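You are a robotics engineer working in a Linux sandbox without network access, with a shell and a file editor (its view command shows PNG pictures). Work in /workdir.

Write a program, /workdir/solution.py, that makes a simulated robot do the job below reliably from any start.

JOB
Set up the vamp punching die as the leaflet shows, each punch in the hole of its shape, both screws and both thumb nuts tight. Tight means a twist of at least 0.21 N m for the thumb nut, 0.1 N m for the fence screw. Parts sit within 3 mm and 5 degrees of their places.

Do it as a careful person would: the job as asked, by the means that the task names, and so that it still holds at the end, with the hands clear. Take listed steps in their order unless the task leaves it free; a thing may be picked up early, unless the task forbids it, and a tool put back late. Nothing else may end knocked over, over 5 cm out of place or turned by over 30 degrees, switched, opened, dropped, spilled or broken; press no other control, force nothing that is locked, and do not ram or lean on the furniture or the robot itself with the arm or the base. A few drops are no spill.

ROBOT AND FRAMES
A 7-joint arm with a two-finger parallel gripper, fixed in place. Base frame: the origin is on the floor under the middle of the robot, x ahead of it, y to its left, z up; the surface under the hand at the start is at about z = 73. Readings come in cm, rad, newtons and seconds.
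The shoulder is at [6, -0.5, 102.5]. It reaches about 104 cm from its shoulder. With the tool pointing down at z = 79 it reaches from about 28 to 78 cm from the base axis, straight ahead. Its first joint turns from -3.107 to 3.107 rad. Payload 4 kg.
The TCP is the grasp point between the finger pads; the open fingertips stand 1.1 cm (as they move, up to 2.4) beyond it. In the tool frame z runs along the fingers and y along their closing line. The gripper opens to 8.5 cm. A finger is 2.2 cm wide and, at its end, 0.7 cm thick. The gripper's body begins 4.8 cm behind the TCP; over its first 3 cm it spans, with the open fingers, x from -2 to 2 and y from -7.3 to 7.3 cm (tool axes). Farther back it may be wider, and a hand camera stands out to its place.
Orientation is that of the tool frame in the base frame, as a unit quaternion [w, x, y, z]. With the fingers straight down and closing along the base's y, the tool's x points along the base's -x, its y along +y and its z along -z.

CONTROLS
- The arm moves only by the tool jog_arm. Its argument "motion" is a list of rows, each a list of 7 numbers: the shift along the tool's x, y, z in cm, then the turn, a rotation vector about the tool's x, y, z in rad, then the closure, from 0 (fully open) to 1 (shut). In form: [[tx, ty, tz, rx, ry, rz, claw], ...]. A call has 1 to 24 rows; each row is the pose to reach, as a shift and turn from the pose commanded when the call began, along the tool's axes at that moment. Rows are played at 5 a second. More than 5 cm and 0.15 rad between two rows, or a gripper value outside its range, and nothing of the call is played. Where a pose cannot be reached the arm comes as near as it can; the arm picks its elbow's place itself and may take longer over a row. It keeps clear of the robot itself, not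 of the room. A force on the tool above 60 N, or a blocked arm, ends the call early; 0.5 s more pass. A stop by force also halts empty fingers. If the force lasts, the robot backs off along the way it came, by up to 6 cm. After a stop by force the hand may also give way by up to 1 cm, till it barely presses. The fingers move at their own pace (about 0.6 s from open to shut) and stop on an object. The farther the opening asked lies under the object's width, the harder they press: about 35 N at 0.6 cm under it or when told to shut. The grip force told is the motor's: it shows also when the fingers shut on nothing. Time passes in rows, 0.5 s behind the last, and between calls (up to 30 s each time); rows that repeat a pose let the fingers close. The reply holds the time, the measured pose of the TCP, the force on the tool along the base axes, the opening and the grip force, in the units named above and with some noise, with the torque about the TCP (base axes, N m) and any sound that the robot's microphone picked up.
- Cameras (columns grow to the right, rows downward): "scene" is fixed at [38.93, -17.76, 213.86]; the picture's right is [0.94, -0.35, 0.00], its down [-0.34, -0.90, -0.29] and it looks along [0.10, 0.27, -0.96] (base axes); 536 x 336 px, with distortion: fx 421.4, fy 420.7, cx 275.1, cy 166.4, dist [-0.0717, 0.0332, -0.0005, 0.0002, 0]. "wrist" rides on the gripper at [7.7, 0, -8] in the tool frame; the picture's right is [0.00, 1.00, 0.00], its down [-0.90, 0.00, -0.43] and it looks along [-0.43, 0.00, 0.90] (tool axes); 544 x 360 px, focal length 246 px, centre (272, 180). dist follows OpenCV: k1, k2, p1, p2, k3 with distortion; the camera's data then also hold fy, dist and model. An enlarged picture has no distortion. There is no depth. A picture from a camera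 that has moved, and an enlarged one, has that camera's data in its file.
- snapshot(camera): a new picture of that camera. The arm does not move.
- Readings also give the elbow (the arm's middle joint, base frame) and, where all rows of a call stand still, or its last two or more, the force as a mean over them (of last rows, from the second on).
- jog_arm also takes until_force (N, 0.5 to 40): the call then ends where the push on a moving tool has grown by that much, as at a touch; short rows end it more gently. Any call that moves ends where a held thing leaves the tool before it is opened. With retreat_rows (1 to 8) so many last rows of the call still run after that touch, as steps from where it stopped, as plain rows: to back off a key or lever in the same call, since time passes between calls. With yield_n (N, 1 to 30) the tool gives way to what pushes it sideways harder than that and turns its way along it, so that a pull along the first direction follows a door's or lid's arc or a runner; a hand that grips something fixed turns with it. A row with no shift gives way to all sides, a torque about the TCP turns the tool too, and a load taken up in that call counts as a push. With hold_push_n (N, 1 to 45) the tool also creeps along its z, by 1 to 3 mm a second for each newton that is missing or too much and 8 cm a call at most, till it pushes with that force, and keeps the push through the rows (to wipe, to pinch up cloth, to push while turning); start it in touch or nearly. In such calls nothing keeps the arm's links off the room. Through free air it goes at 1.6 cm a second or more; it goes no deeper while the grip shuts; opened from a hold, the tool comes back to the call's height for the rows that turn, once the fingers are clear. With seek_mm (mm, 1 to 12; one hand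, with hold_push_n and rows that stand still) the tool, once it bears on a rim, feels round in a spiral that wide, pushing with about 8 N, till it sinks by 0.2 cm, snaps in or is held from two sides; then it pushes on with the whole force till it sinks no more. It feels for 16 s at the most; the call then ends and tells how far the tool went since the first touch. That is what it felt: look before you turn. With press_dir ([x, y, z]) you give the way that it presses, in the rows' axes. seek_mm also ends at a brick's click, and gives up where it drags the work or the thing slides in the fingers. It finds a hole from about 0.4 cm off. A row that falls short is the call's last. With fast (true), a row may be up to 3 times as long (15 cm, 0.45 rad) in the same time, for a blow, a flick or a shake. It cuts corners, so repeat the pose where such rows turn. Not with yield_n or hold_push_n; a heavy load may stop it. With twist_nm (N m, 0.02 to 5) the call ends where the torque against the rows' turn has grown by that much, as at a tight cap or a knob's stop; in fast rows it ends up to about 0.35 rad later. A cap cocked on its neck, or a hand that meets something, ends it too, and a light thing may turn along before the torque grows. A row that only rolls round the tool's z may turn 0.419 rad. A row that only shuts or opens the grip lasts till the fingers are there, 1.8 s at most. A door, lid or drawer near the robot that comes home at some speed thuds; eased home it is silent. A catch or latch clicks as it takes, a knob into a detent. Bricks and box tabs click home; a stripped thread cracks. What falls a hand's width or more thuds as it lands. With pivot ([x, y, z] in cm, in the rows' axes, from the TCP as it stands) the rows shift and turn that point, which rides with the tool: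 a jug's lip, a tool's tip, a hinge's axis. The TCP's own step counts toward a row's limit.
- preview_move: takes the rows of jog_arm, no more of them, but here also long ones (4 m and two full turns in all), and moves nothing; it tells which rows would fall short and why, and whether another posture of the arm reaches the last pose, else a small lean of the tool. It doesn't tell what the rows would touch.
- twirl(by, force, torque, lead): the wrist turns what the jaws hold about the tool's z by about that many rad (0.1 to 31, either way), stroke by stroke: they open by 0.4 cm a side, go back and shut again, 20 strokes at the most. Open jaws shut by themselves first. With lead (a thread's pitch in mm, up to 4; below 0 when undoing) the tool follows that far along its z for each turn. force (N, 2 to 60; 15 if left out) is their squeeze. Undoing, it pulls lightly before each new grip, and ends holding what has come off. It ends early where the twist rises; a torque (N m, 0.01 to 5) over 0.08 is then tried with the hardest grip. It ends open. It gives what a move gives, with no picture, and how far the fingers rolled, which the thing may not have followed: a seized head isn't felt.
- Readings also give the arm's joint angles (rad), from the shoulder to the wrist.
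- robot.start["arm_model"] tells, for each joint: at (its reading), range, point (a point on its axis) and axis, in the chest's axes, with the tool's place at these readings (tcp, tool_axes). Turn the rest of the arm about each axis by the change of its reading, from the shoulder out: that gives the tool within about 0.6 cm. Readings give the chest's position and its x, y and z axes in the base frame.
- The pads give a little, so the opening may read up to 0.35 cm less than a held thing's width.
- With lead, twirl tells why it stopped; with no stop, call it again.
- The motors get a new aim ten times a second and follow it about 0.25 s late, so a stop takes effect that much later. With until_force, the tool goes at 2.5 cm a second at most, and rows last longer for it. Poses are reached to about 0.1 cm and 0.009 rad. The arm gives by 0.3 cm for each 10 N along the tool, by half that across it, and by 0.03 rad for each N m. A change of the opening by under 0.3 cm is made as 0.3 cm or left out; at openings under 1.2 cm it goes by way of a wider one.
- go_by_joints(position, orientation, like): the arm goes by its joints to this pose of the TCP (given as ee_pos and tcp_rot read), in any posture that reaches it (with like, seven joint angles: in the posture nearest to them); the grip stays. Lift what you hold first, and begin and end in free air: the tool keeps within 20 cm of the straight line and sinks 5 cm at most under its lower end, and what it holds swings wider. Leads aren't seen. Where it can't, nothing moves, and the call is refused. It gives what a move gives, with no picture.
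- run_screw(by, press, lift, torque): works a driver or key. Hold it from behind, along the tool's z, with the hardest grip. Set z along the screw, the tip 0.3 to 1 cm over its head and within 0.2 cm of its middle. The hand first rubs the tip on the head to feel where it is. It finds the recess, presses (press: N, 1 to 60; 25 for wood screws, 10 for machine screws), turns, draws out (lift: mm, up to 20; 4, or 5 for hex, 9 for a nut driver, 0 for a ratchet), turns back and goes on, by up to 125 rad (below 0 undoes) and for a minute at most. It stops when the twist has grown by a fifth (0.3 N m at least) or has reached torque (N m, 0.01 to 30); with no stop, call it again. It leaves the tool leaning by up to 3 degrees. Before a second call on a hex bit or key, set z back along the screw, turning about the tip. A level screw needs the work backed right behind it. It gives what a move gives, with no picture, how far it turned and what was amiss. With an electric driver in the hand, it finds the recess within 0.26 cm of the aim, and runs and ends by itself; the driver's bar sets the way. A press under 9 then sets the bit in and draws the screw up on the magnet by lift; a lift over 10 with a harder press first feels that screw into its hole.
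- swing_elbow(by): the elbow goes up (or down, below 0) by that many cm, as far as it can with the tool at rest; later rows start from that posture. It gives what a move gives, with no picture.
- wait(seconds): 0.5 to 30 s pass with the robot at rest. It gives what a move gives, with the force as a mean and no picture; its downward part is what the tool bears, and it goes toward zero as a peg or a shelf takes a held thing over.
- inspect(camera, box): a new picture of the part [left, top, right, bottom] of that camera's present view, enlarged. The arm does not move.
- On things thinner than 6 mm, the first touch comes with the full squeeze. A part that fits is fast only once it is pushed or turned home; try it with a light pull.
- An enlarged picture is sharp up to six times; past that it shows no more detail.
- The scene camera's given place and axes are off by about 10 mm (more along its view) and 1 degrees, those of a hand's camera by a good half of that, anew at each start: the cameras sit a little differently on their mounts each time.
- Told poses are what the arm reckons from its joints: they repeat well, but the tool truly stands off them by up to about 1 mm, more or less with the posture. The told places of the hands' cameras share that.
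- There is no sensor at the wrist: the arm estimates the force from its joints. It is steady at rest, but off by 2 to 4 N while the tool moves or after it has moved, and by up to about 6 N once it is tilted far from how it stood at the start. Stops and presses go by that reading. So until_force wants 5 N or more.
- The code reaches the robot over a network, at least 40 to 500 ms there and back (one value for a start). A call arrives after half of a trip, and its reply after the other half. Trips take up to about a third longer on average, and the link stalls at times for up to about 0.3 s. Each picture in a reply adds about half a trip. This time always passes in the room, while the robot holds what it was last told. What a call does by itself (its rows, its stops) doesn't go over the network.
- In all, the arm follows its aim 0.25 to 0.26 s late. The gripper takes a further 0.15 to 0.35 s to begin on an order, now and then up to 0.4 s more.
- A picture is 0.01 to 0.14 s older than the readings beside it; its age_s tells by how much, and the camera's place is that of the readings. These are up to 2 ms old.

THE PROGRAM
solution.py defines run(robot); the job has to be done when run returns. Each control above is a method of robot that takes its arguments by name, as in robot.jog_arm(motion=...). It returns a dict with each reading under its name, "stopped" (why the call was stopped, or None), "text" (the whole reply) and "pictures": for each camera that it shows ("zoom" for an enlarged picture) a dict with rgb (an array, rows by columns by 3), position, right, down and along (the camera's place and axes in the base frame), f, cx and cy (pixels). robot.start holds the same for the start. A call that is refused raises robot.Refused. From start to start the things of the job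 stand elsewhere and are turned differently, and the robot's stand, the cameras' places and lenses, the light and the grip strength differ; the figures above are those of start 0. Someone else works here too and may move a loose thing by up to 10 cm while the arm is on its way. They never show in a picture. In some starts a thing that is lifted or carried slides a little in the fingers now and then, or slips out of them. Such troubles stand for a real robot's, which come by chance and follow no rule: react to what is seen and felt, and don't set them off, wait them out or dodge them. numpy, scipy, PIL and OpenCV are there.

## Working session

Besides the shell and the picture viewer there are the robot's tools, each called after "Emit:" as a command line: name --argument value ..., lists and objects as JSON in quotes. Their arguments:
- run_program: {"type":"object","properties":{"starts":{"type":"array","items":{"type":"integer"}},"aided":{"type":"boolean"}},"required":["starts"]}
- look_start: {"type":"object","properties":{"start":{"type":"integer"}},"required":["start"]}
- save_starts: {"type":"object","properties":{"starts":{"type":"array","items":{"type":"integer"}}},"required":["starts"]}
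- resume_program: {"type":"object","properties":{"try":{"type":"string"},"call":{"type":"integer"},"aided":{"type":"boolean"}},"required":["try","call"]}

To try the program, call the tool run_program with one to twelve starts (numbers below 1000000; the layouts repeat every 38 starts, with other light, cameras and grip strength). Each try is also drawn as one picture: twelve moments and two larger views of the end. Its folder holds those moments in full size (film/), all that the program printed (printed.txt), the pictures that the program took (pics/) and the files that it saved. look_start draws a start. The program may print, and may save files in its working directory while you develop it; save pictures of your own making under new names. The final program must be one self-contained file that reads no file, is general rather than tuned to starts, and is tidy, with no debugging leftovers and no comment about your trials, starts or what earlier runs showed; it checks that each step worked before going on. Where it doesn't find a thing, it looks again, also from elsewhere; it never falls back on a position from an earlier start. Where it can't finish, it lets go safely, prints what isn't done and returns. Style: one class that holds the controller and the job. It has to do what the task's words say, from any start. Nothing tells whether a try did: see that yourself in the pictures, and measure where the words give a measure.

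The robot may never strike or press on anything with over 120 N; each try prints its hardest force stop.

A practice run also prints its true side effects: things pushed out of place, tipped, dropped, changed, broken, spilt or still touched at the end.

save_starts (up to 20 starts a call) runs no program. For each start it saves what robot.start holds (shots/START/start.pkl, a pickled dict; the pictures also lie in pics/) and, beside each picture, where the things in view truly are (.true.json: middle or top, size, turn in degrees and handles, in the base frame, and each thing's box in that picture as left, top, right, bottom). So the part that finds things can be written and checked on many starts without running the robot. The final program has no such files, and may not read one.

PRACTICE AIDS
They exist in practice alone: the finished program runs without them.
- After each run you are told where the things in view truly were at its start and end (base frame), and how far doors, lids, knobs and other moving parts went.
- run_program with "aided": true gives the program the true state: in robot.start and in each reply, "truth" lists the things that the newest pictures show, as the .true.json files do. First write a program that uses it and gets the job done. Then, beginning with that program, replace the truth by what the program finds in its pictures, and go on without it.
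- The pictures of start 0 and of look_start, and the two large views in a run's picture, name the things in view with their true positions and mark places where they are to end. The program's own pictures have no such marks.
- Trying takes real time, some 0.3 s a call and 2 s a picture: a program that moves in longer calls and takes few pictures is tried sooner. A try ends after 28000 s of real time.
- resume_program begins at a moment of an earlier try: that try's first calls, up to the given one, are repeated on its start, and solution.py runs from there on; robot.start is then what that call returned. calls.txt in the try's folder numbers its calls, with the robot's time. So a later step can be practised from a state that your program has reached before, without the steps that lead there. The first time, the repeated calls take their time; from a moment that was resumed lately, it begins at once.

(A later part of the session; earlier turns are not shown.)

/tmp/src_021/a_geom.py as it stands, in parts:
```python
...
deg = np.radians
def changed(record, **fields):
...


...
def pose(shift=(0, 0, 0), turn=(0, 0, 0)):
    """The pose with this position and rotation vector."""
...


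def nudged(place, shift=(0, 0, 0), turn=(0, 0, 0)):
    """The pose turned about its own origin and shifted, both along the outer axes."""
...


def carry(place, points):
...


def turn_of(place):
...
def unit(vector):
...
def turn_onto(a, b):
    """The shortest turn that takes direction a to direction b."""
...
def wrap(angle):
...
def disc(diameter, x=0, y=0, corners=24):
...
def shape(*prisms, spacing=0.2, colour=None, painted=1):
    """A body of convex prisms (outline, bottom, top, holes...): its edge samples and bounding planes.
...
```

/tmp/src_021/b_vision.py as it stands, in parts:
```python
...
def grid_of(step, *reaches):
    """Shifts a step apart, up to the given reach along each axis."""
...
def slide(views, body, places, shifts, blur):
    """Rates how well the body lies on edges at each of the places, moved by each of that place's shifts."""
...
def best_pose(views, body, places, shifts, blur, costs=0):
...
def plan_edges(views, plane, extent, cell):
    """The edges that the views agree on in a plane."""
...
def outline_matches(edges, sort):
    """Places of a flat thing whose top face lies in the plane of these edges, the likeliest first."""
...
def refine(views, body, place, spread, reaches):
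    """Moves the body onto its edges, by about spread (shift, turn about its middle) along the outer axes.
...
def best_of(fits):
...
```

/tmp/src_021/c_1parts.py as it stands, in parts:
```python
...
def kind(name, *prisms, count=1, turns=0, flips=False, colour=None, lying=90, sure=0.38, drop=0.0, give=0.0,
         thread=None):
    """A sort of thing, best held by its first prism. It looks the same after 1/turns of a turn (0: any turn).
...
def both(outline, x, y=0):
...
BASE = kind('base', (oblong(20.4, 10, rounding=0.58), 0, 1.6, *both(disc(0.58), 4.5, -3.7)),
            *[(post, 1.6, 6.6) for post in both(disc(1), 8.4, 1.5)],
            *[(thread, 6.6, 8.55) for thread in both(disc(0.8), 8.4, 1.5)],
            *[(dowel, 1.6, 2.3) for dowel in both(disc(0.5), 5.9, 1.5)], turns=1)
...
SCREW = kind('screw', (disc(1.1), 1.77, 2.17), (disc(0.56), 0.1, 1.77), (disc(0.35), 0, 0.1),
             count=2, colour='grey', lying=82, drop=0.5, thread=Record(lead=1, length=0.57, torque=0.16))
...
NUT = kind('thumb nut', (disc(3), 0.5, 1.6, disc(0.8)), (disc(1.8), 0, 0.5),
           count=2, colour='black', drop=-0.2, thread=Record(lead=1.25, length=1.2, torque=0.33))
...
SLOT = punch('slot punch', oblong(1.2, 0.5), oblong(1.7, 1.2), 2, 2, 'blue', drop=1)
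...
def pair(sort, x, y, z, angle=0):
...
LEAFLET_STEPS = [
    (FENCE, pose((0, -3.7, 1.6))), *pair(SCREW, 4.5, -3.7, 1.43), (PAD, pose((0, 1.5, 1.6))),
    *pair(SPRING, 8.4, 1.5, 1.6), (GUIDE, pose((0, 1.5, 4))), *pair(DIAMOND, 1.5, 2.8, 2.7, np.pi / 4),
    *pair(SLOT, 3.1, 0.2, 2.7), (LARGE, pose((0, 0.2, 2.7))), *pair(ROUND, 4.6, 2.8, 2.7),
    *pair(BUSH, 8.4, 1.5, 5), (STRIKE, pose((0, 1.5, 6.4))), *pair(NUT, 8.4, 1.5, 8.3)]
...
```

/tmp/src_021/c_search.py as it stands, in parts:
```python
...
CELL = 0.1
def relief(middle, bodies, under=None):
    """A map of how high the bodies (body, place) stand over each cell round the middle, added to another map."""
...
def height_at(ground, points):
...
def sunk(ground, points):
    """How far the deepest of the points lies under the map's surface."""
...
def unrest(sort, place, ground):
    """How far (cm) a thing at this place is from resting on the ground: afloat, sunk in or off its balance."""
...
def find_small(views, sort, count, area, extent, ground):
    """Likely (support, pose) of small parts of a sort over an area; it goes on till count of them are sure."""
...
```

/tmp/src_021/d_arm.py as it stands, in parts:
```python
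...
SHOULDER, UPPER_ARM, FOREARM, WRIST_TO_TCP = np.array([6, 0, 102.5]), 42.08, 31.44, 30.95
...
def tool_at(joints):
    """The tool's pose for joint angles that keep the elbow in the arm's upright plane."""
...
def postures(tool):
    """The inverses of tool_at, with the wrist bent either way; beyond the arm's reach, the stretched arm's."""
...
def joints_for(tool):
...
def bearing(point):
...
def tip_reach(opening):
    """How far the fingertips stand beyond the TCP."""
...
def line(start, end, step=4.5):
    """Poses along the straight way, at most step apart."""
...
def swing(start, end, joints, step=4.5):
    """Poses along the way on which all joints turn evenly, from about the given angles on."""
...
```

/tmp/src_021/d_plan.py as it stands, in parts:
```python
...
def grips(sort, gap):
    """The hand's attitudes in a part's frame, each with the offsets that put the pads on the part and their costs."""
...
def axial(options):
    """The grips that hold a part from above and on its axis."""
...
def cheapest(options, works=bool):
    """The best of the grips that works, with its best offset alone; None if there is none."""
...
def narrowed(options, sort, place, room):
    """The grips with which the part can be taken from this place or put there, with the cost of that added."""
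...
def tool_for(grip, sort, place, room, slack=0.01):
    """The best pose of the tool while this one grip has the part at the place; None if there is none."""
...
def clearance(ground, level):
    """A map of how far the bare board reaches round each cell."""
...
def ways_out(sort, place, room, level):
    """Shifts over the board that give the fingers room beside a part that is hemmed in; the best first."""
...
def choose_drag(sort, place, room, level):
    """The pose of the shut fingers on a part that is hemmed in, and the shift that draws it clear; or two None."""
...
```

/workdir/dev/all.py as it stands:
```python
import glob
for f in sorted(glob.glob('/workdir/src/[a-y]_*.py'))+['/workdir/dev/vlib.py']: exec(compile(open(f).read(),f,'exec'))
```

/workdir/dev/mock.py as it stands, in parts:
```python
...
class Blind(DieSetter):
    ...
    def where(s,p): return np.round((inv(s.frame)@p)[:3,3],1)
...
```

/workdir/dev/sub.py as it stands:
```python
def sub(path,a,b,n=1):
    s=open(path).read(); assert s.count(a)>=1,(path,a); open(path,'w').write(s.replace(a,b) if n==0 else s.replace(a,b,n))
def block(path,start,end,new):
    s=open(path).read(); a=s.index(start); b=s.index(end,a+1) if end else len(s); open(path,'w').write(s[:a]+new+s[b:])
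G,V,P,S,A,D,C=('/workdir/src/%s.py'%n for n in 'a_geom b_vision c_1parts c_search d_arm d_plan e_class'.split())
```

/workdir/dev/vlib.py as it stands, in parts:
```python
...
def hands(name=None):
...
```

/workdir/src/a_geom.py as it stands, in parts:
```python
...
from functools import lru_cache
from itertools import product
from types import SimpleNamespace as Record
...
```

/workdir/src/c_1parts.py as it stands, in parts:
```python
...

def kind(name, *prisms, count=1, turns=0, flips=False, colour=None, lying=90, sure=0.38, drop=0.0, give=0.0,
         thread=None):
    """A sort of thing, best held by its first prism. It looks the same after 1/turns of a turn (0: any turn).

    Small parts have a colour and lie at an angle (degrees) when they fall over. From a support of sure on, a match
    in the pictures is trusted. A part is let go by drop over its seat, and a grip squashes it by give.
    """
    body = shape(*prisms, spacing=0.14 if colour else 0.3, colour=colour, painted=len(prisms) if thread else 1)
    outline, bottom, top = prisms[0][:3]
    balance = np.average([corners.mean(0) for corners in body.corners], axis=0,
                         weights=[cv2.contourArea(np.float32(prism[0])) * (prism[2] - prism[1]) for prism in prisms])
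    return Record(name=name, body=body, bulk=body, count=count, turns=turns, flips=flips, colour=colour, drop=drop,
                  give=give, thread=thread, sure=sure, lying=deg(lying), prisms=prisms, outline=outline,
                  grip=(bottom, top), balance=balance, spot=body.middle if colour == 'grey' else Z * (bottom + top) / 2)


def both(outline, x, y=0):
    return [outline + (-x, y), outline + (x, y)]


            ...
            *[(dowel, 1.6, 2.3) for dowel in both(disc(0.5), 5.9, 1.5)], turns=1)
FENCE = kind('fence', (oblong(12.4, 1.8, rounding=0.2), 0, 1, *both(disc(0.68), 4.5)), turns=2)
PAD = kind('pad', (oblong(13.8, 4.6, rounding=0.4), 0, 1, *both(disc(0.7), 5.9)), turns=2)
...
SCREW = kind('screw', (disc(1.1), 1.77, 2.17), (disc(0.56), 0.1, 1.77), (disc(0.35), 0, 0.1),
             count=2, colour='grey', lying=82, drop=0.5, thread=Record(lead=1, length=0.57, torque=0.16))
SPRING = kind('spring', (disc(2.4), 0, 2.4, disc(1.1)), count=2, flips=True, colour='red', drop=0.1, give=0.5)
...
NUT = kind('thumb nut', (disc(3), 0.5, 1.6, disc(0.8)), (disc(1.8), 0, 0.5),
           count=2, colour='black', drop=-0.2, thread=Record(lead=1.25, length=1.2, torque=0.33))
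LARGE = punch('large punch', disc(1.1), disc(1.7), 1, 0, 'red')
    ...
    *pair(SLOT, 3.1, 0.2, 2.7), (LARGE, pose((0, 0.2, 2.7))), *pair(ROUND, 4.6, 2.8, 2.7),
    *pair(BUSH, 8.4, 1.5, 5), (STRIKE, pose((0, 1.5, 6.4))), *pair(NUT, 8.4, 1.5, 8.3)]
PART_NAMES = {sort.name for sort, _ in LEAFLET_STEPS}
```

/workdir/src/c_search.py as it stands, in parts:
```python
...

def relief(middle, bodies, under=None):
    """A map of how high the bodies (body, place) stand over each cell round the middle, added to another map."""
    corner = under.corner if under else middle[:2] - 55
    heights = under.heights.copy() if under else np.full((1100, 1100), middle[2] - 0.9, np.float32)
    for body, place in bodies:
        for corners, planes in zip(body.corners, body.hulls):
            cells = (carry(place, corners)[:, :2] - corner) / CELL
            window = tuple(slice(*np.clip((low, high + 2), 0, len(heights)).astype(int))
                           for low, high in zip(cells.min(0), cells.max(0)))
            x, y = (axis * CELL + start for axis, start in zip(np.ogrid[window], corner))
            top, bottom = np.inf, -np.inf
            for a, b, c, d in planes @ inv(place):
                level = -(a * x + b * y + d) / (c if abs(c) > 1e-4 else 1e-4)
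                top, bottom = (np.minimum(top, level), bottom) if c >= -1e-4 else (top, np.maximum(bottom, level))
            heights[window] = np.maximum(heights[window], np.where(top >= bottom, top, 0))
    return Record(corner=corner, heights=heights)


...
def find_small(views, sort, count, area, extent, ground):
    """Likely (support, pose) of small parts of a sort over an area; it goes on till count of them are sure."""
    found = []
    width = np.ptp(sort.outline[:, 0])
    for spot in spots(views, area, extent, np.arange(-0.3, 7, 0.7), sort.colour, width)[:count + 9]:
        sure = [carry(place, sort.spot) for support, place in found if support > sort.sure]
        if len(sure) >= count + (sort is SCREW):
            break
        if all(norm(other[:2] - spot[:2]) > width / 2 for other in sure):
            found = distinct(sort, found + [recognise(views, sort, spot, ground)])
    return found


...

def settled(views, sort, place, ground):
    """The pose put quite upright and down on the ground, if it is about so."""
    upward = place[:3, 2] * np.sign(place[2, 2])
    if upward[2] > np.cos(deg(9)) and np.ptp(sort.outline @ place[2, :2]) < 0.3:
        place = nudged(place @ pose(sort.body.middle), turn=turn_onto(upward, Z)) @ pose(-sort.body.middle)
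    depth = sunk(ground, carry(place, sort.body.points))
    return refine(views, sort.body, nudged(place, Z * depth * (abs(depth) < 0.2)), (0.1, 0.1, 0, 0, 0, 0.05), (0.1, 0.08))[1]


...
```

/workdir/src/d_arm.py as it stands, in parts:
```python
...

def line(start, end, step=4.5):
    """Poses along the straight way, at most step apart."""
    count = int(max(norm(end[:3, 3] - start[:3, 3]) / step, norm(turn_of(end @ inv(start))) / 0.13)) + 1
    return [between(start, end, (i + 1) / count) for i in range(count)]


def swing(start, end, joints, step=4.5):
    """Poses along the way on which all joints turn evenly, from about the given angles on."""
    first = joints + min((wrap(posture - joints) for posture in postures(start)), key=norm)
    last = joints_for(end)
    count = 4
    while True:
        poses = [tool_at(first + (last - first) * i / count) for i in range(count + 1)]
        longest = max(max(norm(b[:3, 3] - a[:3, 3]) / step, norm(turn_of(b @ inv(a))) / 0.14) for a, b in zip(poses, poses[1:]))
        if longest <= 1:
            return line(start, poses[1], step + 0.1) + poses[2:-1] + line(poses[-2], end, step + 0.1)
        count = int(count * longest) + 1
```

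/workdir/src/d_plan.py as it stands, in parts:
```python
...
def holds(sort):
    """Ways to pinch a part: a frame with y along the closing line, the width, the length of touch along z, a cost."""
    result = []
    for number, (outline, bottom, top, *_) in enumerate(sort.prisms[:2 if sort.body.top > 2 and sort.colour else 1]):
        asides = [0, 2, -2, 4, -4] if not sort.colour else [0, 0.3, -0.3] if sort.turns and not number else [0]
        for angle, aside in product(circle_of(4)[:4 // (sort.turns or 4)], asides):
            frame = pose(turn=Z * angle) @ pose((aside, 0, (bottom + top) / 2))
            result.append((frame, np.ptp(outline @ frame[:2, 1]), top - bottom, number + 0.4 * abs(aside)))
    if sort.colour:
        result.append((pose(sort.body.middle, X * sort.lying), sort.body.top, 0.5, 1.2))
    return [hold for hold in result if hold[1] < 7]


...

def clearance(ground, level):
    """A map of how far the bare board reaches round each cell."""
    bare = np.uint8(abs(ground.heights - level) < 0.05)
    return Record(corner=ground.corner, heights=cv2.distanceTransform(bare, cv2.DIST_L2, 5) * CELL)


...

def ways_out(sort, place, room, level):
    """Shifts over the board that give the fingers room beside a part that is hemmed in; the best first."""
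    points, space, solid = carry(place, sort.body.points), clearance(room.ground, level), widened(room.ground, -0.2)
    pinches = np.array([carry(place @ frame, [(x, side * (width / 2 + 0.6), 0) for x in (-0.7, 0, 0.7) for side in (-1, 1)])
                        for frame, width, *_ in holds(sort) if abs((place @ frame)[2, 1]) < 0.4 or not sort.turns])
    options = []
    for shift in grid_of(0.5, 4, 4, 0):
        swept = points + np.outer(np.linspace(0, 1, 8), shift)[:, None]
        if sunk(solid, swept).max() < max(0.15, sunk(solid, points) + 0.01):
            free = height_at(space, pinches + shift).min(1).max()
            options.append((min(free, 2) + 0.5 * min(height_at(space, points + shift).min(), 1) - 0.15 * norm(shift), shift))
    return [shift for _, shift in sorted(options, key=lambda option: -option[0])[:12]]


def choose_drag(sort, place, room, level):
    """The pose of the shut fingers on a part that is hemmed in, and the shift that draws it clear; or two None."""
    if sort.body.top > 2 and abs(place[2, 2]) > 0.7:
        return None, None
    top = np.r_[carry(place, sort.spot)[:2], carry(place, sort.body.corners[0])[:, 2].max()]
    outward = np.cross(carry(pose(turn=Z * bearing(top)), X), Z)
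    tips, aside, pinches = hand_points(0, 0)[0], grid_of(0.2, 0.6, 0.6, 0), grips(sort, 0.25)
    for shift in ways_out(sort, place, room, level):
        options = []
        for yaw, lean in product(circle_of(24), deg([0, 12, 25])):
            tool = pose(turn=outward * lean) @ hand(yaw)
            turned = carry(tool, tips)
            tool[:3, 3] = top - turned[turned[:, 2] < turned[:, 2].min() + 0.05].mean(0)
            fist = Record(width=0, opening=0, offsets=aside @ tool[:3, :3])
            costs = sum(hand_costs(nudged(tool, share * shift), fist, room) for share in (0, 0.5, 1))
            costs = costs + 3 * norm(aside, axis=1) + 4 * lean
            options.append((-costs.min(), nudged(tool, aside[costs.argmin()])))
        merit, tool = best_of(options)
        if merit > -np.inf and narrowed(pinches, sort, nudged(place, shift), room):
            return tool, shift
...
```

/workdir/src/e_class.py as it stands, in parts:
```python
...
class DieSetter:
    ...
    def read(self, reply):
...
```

```bash
cd /workdir; cat > /tmp/ed.py <<'E'
exec(open('/workdir/dev/sub.py').read())
# ---- parts
block(P,'def kind(','def both(','''def kind(name, *prisms, count=1, turns=0, flips=False, colour=None, lying=90, sure=0.38, drop=0.0, give=0.0,
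         play=None, thread=None):
    """A sort of thing, best held by its first prism. It looks the same after 1/turns of a turn (0: any turn).

    Small parts have a colour and lie at an angle (degrees) when they fall over. From a support of sure on, a match
    in the pictures is trusted. A part is let go by drop over its seat, and a grip squashes it by give. It counts as
    seated within its play (cm, degrees). A thread has a lead (mm), a length to go and the torque to reach.
    """
    body = shape(*prisms, spacing=0.14 if colour else 0.3, colour=colour, painted=len(prisms) if thread else 1)
    outline, bottom, top = prisms[0][:3]
    balance = np.average([corners.mean(0) for corners in body.corners], axis=0,
                         weights=[cv2.contourArea(np.float32(prism[0])) * (prism[2] - prism[1]) for prism in prisms])
    return Record(name=name, body=body, bulk=body, count=count, turns=turns, flips=flips, colour=colour, drop=drop,
                  give=give, thread=thread, sure=sure, lying=deg(lying), prisms=prisms, outline=outline,
                  grip=(bottom, top), balance=balance, play=play or (0.3, 4.5 if colour else 1.5),
                  spot=body.middle if colour == 'grey' else Z * (bottom + top) / 2)


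''')
sub(P,"*both(disc(0.68), 4.5)), turns=2)","*both(disc(0.68), 4.5)), turns=2, play=(0.13, 1))")
sub(P,"""             count=2, colour='grey', lying=82, drop=0.5, thread=Record(lead=1, length=0.57, torque=0.16))""",
"""             count=2, colour='grey', lying=82, drop=0.5, play=(0.5, 18),
             thread=Record(lead=1, length=0.57, torque=0.17))""")
sub(P,"count=2, colour='black', drop=-0.2, thread=Record(lead=1.25, length=1.2, torque=0.33))","count=2, colour='black', drop=-0.1, play=(0.3, 8), thread=Record(lead=1.25, length=0.72, torque=0.32))")
sub(P,"*pair(NUT, 8.4, 1.5, 8.3)]\nPART_NAMES = {sort.name for sort, _ in LEAFLET_STEPS}","*pair(NUT, 8.4, 1.5, 7.92)]\nPART_NAMES = [sort.name for sort, _ in LEAFLET_STEPS]")
# ---- search
sub(S,"np.arange(-0.3, 7, 0.7)","np.arange(-0.3, 10, 0.7)")
block(S,'def settled(',None,'''def find_base(views, area, extent):
    """The support and the pose of the die's base, which stands somewhere on this area."""
    edges = plan_edges(views, area @ pose(Z * BASE.grip[1]), extent, 0.4)
    return best_of(refine(views, BASE.body, place, (1, 1, 1, 0, 0, 0.05), (0.8, 0.6, 0.4, 0.3, 0.2))
                   for place in outline_matches(edges, BASE)[:12])


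def track(views, sort, place):
    """The support and the pose of a flat thing that may have been pushed a little over what it lies on."""
    turned = [nudged(place, turn=Z * angle) for angle in deg(np.arange(-6, 7, 1.5))]
    stayed, pushed = (refine(views, sort.body, guess, (0.3, 0.3, 0, 0, 0, 0.03), (0.25, 0.15, 0.1, 0.06))
                      for guess in (place, best_pose(views, sort.body, turned, grid_of(0.15, 1.5, 1.5, 0), 0.12)))
    return pushed if pushed[0] > stayed[0] + 0.02 else stayed


def locate(views, sort, place, ground):
    """The support and the pose of a thing that is seen closely, about at this place."""
    def fit(guess):
        return refine(views, sort.body, guess, (0.2, 0.2, 0.2, 0.1, 0.1, 0.1), (0.2, 0.12, 0.08, 0.08))

    guesses = [place]
    if sort is SCREW and place[2, 2] > 0.9:
        guesses += [pose(place[:3, 3], (*lean, 0)) for lean in disc(deg(22), corners=8)]
    fits = [fit(place), fit(best_pose(views, sort.body, guesses, grid_of(0.12, 0.6, 0.6, 0.6), 0.08))]
    if sort.colour and (best_of(fits)[0] < sort.sure + 0.1 or abs(place[2, 2]) < 0.95):
        area = pose((*carry(place, sort.body.middle)[:2] - 4, ground.level))
        fits += find_small(views, sort, 1, area, (8, 8), ground)[:1]
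    support, place = best_of(fits)
    if sort is NUT:
        # Seen from its flat side a nut fits well either way up; its boss, when on top, is never as clear.
        fits = (support, place), fit(place @ pose(2 * sort.spot, X * np.pi))
        support, place = max(fits, key=lambda one: one[0] * (1 + 0.3 * max(0, -one[1][2, 2]))
                             - 0.3 * min(0.3, unrest(sort, one[1], ground)))
    return support, place


def settled(views, sort, place, ground):
    """The pose put quite upright and down on the ground, if it is about so."""
    upward = place[:3, 2] * np.sign(place[2, 2])
    if upward[2] > np.cos(deg(9)) and np.ptp(sort.outline @ place[2, :2]) < 0.3:
        place = nudged(place @ pose(sort.body.middle), turn=turn_onto(upward, Z)) @ pose(-sort.body.middle)
    depth = sunk(ground, carry(place, sort.body.points))
    place = nudged(place, Z * depth * (abs(depth) < 0.2))
    return refine(views, sort.body, place, (0.1, 0.1, 0, 0, 0, 0.05), (0.1, 0.08))[1]


def find_in_hand(view, sort, expected, pinch, downs):
    """The pose of a held part that may have slid down between the pads, or turned round the pinch.

    Its weight has pulled it along the directions downs. A slide along the line of sight cannot be told.
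    """
    sight = unit(carry(expected, sort.spot) - view.eye[:3, 3])
    ways = [unit(down * (1, 0, 1)) for down in downs if norm(np.cross(unit(down * (1, 0, 1)), sight)) > 0.4]
    shifts = np.array([0 * Z] + [way * length for way in ways for length in np.arange(-0.15, 1.3, 0.05)])
    angles = np.zeros(1) if sort.colour else deg(np.arange(-12, 13))
    places = [pose(pinch, Y * angle) @ pose(-pinch) @ expected for angle in angles]
    scores = slide([view], sort.body, places, [shifts] * len(places), 0.07)
    scores -= 0.05 * norm(shifts, axis=1) + 0.1 * abs(angles[:, None])
    unmoved = scores[abs(angles) < deg(1.5)][:, norm(shifts, axis=1) < 0.22].max()
    angle, shift = np.unravel_index(scores.argmax(), scores.shape)
    return nudged(places[angle], shifts[shift]) if scores.max() > unmoved + 0.04 else expected
''')
# ground maps know the board's level
block(S,'def relief(','    for body, place in bodies:','''def relief(middle, bodies):
    """A map of how high the bodies (body, place) stand over each cell round the middle, a point on the board."""
    corner, heights = middle[:2] - 55, np.full((1100, 1100), middle[2] - 0.9, np.float32)
''')
sub(S,"    return Record(corner=corner, heights=heights)","    return Record(corner=corner, heights=heights, level=middle[2])")
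sub(S,"""    return Record(corner=ground.corner,
                  heights=grow(ground.heights, cv2.getStructuringElement(cv2.MORPH_ELLIPSE, (size, size))))""",
"""    return changed(ground, heights=grow(ground.heights, cv2.getStructuringElement(cv2.MORPH_ELLIPSE, (size, size))))""")
# ---- planner
sub(D,"sort.body.top, 0.5, 1.2))","sort.body.top, 0.5, 2.2))")
block(D,'def clearance(','def ways_out(','''def clearance(ground):
    """A map of how far the bare board reaches round each cell."""
    bare = np.uint8(abs(ground.heights - ground.level) < 0.05)
    return changed(ground, heights=cv2.distanceTransform(bare, cv2.DIST_L2, 5) * CELL)


def free_spots(ground):
    """Points on the bare board with room round them, in easy reach; the best first."""
    room = clearance(ground).heights[::5, ::5]
    points = np.indices(room.shape).reshape(2, -1).T * 5 * CELL + ground.corner
    room = room.ravel()
    merit = np.where(room > 2.5, room.clip(0, 7) - 0.15 * abs(norm(points - SHOULDER[:2], axis=1) - 56), -np.inf)
    result = []
    while len(result) < 6 and merit.max() > -np.inf:
        result.append(np.r_[points[merit.argmax()], ground.level])
        merit[norm(points - result[-1][:2], axis=1) < 6] = -np.inf
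    return result


def resting_places(sort, origin, ground):
    """Stops on free spots for a part that comes from the origin, each with its place, its way to rest and a cost."""
    ways = []
    if sort.colour:
        ways += [(heading, sort.lying, 0.3 * sort.flips) for heading in (0, 180, -25, -155, 25, 155, 90, -90)]
    if sort is not SCREW and sort is not SLOT:
        ways += [(heading, 0, 1.5 * (sort.body.top > 3)) for heading in (0, 90, 45, -45)[:4 if sort.turns else 1]]
    if origin[2, 2] < -0.9 and not sort.flips:
        ways.append((0, np.pi, 0.5))
    stops = []
    for (rank, spot), (heading, tilt, cost) in product(enumerate(free_spots(ground)), ways):
        place = pose(spot, Z * (bearing(spot) + deg(heading))) @ pose(turn=X * tilt) @ pose(-sort.body.middle)
        points = carry(place, sort.body.points)
        if height_at(ground, points).max() < ground.level + 0.05:
            stops.append(Record(place=nudged(place, Z * (ground.level - points[:, 2].min())), way=(heading, tilt),
                                cost=cost + 0.08 * rank + 0.01 * norm(spot - origin[:3, 3])))
    return sorted(stops, key=lambda stop: stop.cost)


def leading_on(stops, sort, onward, room):
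    """The stops from which one of the onward grips can take the part, with the cost of that added; the best first."""
    pairs = ((stop, cheapest(narrowed(onward, sort, stop.place, room))) for stop in stops)
    return sorted((changed(stop, cost=stop.cost + grip.costs[0]) for stop, grip in pairs if grip),
                  key=lambda stop: stop.cost)


def leading_to(stops, sort, options, room):
    """The grips that can put the part down at one of the stops, with the cost of the whole way on."""
    best_stops = {stop.way: stop for stop in reversed(stops)}.values()
    found = [changed(grip, costs=grip.costs + stop.cost)
             for stop in best_stops for grip in narrowed(options, sort, stop.place, room)]
    return list({grip.pose.tobytes(): grip for grip in sorted(found, key=lambda grip: -grip.costs.min())}.values())


def choose_grip(sort, place, seat, room, gap):
    """A grip on the part, and where to take it with that: to its seat, or to a stop that leads to a better grip.

    Without a seat the part only has to go to a free spot. Returns two None if it cannot be gripped.
    """
    def plans_for(choices, target, cost):
        grip = cheapest(narrowed(choices, sort, target, room),
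                        lambda grip: all(tool_for(grip, sort, end, room) is not None for end in (place, target)))
        return [(cost + grip.costs[0], grip, target)] if grip else []

    options = grips(sort, gap)
    picks, onward, plans = narrowed(options, sort, place, room), options, []
    if picks and seat is not None:
        onward = narrowed(axial(options) if sort is NUT else options, sort, seat, room)
        plans = plans_for(axial(picks) if sort is NUT else picks, seat, 0)
    if picks and not (plans and plans[0][0] < 2.5):
        stops = resting_places(sort, place, room.wide)
        for _ in range(3):
            useful = leading_on(stops, sort, onward, room)
            plans += islice((plan for stop in useful for plan in plans_for(picks, stop.place, stop.cost)), 6)
            if plans:
                break
            onward = leading_to(useful, sort, options, room)
    return min(plans, key=lambda plan: plan[0], default=(0, None, None))[1:]


''')
sub(D,"def ways_out(sort, place, room, level):","def ways_out(sort, place, room):")
sub(D,"clearance(room.ground, level)","clearance(room.ground)")
sub(D,"        if sunk(solid, swept).max() < max","        if norm(shift) > 0.9 and sunk(solid, swept).max() < max")
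sub(D,"def choose_drag(sort, place, room, level):","def choose_drag(sort, place, room):")
sub(D,"ways_out(sort, place, room, level):","ways_out(sort, place, room):")
sub(G,"from itertools import product","from itertools import islice, product")
# ---- arm
block(A,'def swing(',None,'''def swing(start, end, joints, step):
    """Poses along the way on which all joints turn evenly, from about the given angles on."""
    first = joints + min((wrap(posture - joints) for posture in postures(start)), key=norm)
    last = joints_for(end)
    count = 4
    while True:
        poses = [tool_at(first + (last - first) * i / count) for i in range(count + 1)]
        longest = max(max(norm(b[:3, 3] - a[:3, 3]) / step, norm(turn_of(b @ inv(a))) / 0.14)
                      for a, b in zip(poses, poses[1:]))
        if longest <= 1:
            return line(start, poses[1], step + 0.1) + poses[2:-1] + line(poses[-2], end, step + 0.1)
        count = int(count * longest) + 1
''')
sub(A,"def line(start, end, step=4.5):","def line(start, end, step):")
E
python /tmp/ed.py && cat dev/mk_hand.py | head -40
```

```text
exec(open('/workdir/dev/all.py').read())
import re
kinds={k.name:k for k in FLAT_SORTS+SMALL_SORTS}
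out=[]
for st in map(int,sys.argv[1].split(',')):
    run=f'021_start{st}'; s=state(run); L=open(f'/workdir/runs/{run}/log.txt').read().split('\n'); seen={}
    for i,l in enumerate(L):
        if '] in hand' not in l or 'gripped' not in L[i-1] or 'last look' not in L[i-2] or 'plan' not in L[i-3] or 'examine' not in L[i-4]: continue
        name=re.search(r'plan (.*?) \[',L[i-3])[1]; k=kinds[name]; seen[name]=seen.get(name,0)+1
        if k is SPRING and seen[name]>3: continue
        num=lambda t:[float(a) for a in re.findall(r'-?\d+\.\d*(?:e-?\d+)?',t)]
        ex=[int(x) for x in re.findall(r'v(\d+)',L[i-4])][-2:]; ll=int(re.search(r'v(\d+)\[',L[i-2])[1]); ih=int(re.search(r'v(\d+)\[',l)[1])
        m=re.search(r'\[(\S+) (\S+) (\S+) t(\d+) h(\S+)\] was',L[i-4]); p=np.array([float(m[j]) for j in (1,2,3)]); tilt,h=float(m[4]),float(m[5])
        V=[loadv(run,n) for n in ex+[ll]]
        if k.colour:
            cands=[]
            for t in ({tilt,180-tilt} if tilt>20 else {0}):
                for hd in (circle_of(24) if tilt>20 else [0]):
                    for sp in (circle_of(16 if tilt<=20 else 4) if k.turns else [0]):
                        cands.append(s.frame@pose(p,Z*(hd+(deg(h) if tilt<=20 else 0)))@pose(turn=Y*deg(t))@pose(turn=Z*sp))
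            if k.flips and tilt<20: cands.append(cands[0]@pose(turn=Y*np.pi))
            T=best_pose(V[:2],k.body,cands,np.zeros((1,3)),0.12)
        else: T=s.frame@pose(p,Z*deg(h))
        sup,T=refine(V,k.body,T,(.1,.1,.1,.1,.1,.1) if tilt>20 else (.1,.1,.05,0,0,.1),(.25,.15,.1,.08))
        m=re.search(r'last look \S+ \[(.*?)\] tool \[(\S+) (\S+) (\S+) t',L[i-2]); corr=num(m[1]); tp=carry(s.frame,[float(m[j]) for j in (2,3,4)])
        tool=V[2].eye@inv(s.mount); tool[:3,3]=tp+corr
        v=loadv(run,ih); now=v.eye@inv(s.mount); x=num(l.split('in hand')[1])
        out.append(dict(run=run,n=ih,name=name,expected=inv(tool)@T,mount=s.mount,g0=-tool[2,:3],g1=-now[2,:3],sup=sup,logged=x,seat=L[i-3].endswith('seat'),width=num(L[i-1].split('gripped')[1])[2],after=[a.split('] ',1)[-1][:40] for a in L[i+1:i+3]]))
    print(st,len(out),flush=True)
pickle.dump(out,open(f'/workdir/dev/hand_{sys.argv[2]}.pkl','wb'))
```

```bash
cd /workdir; export OPENBLAS_NUM_THREADS=1; cat > dev/t_hand.py <<'E'
exec(open('/workdir/dev/all.py').read())
from collections import Counter
n=Counter(); errs=[]
for h in hands():
    pinch=Z*(tip_reach(h.width)-0.75); mid=h.sort.body.middle
    p=find_in_hand(h.view,h.sort,h.expected,pinch,[h.g0,h.g1]); d=carry(p,mid)-carry(h.expected,mid); a=np.degrees(norm(turn_of(p@inv(h.expected)))); n[h.name]+=1
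    if p is not h.expected: print(h.tag,h.name,d.round(2),'%.1f'%a,'g0',h.g0.round(1),'g1',h.g1.round(1),'seat' if h.seat else '',h.after[0][:12]); continue
    e=nudged(h.expected,-0.6*unit(h.g0*(1,0,1))); p=find_in_hand(h.view,h.sort,e,pinch,[h.g0,h.g1]); errs.append((round(float(norm(carry(p,mid)-carry(h.expected,mid))),2),h.tag,h.name[:5],h.g0.round(1)[0],h.g1.round(1)[0]))
print(n); E_=np.array([e[0] for e in errs]); print('true slides',len(E_),np.percentile(E_,[50,75,90])); print([e for e in errs if e[0]>0.2][:30])
E
python dev/t_hand.py | sed 's/np.float64//g'
```

```text
7/51 fence [0.03 0.   0.  ] 4.0 g0 [-0.1 -0.   1. ] g1 [-0.  0.  1.] seat put 0.12 [0.
7/193 guide plate [-0.    0.    0.65] 0.0 g0 [-0.  0.  1.] g1 [-0.  0.  1.] seat put 0.18 [0.
7/267 thumb nut [-0.   0.   0.5] 0.0 g0 [-0.  0.  1.] g1 [-0. -0.  1.] seat put 0.31 [-8
14/320 thumb nut [-0.    0.    0.45] 0.0 g0 [ 0. -0.  1.] g1 [-0.  0.  1.] seat put -0.05 [8
19/75 pad [0.05 0.   0.35] 0.0 g0 [0.1 0.  1. ] g1 [0.1 0.  1. ] seat put 0.04 [-0
19/214 strike plate [-0.   0.   0.3] 0.0 g0 [0. 0. 1.] g1 [-0. -0.  1.] seat put 0.01 [0.
19/282 thumb nut [0.17 0.   0.3 ] 0.0 g0 [0.5 0.  0.9] g1 [-0.9 -0.   0.5]  put -0.05 [3
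Counter({'thumb nut': 72, 'screw': 45, 'slot punch': 34, 'spring': 32, 'diamond punch': 22, 'round punch': 19, 'bush': 17, 'fence': 12, 'pad': 11, 'guide plate': 10, 'large punch': 10, 'strike plate': 9})
true slides 286 [0.05 0.1  0.6 ]
[(0.6, '0/46', 'screw', (-0.9), (0.4)), (0.6, '2/48', 'screw', (0.0), (0.0)), (0.6, '2/58', 'screw', (-0.9), (0.4)), (0.6, '3/36', 'screw', (0.0), (0.0)), (0.6, '3/44', 'screw', (-0.8), (0.4)), (0.6, '3/50', 'screw', (-0.8), (0.4)), (0.6, '3/125', 'diamo', (-0.3), (-0.3)), (0.25, '3/283', 'thumb', (0.0), (-0.0)), (0.6, '4/36', 'screw', (-0.0), (0.0)), (0.6, '4/44', 'screw', (-0.8), (0.4)), (0.6, '4/50', 'screw', (-0.9), (0.4)), (0.6, '7/57', 'screw', (0.0), (0.0)), (0.6, '7/65', 'screw', (-0.8), (0.4)), (0.6, '7/71', 'screw', (-0.9), (0.4)), (0.25, '9/59', 'screw', (-0.0), (-0.0)), (0.6, '9/94', 'screw', (-0.8), (0.5)), (0.25, '10/52', 'fence', (0.0), (-0.0)), (0.6, '10/62', 'screw', (0.0), (0.0)), (0.6, '10/66', 'screw', (-0.8), (0.4)), (0.6, '10/106', 'screw', (-0.9), (0.4)), (0.6, '11/42', 'screw', (-0.1), (-0.1)), (0.6, '11/91', 'screw', (-0.8), (0.4)), (0.6, '11/166', 'diamo', (-0.3), (-0.3)), (0.6, '11/172', 'slot ', (-0.2), (0.1)), (0.6, '13/64', 'screw', (-0.9), (0.4)), (0.6, '13/178', 'slot ', (-0.8), (0.6)), (0.6, '13/264', 'thumb', (-0.8), (0.6)), (0.65, '13/296', 'thumb', (-0.9), (0.5)), (0.3, '13/325', 'thumb', (0.0), (0.0)), (0.25, '13/329', 'thumb', (-0.0), (0.0))]
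```

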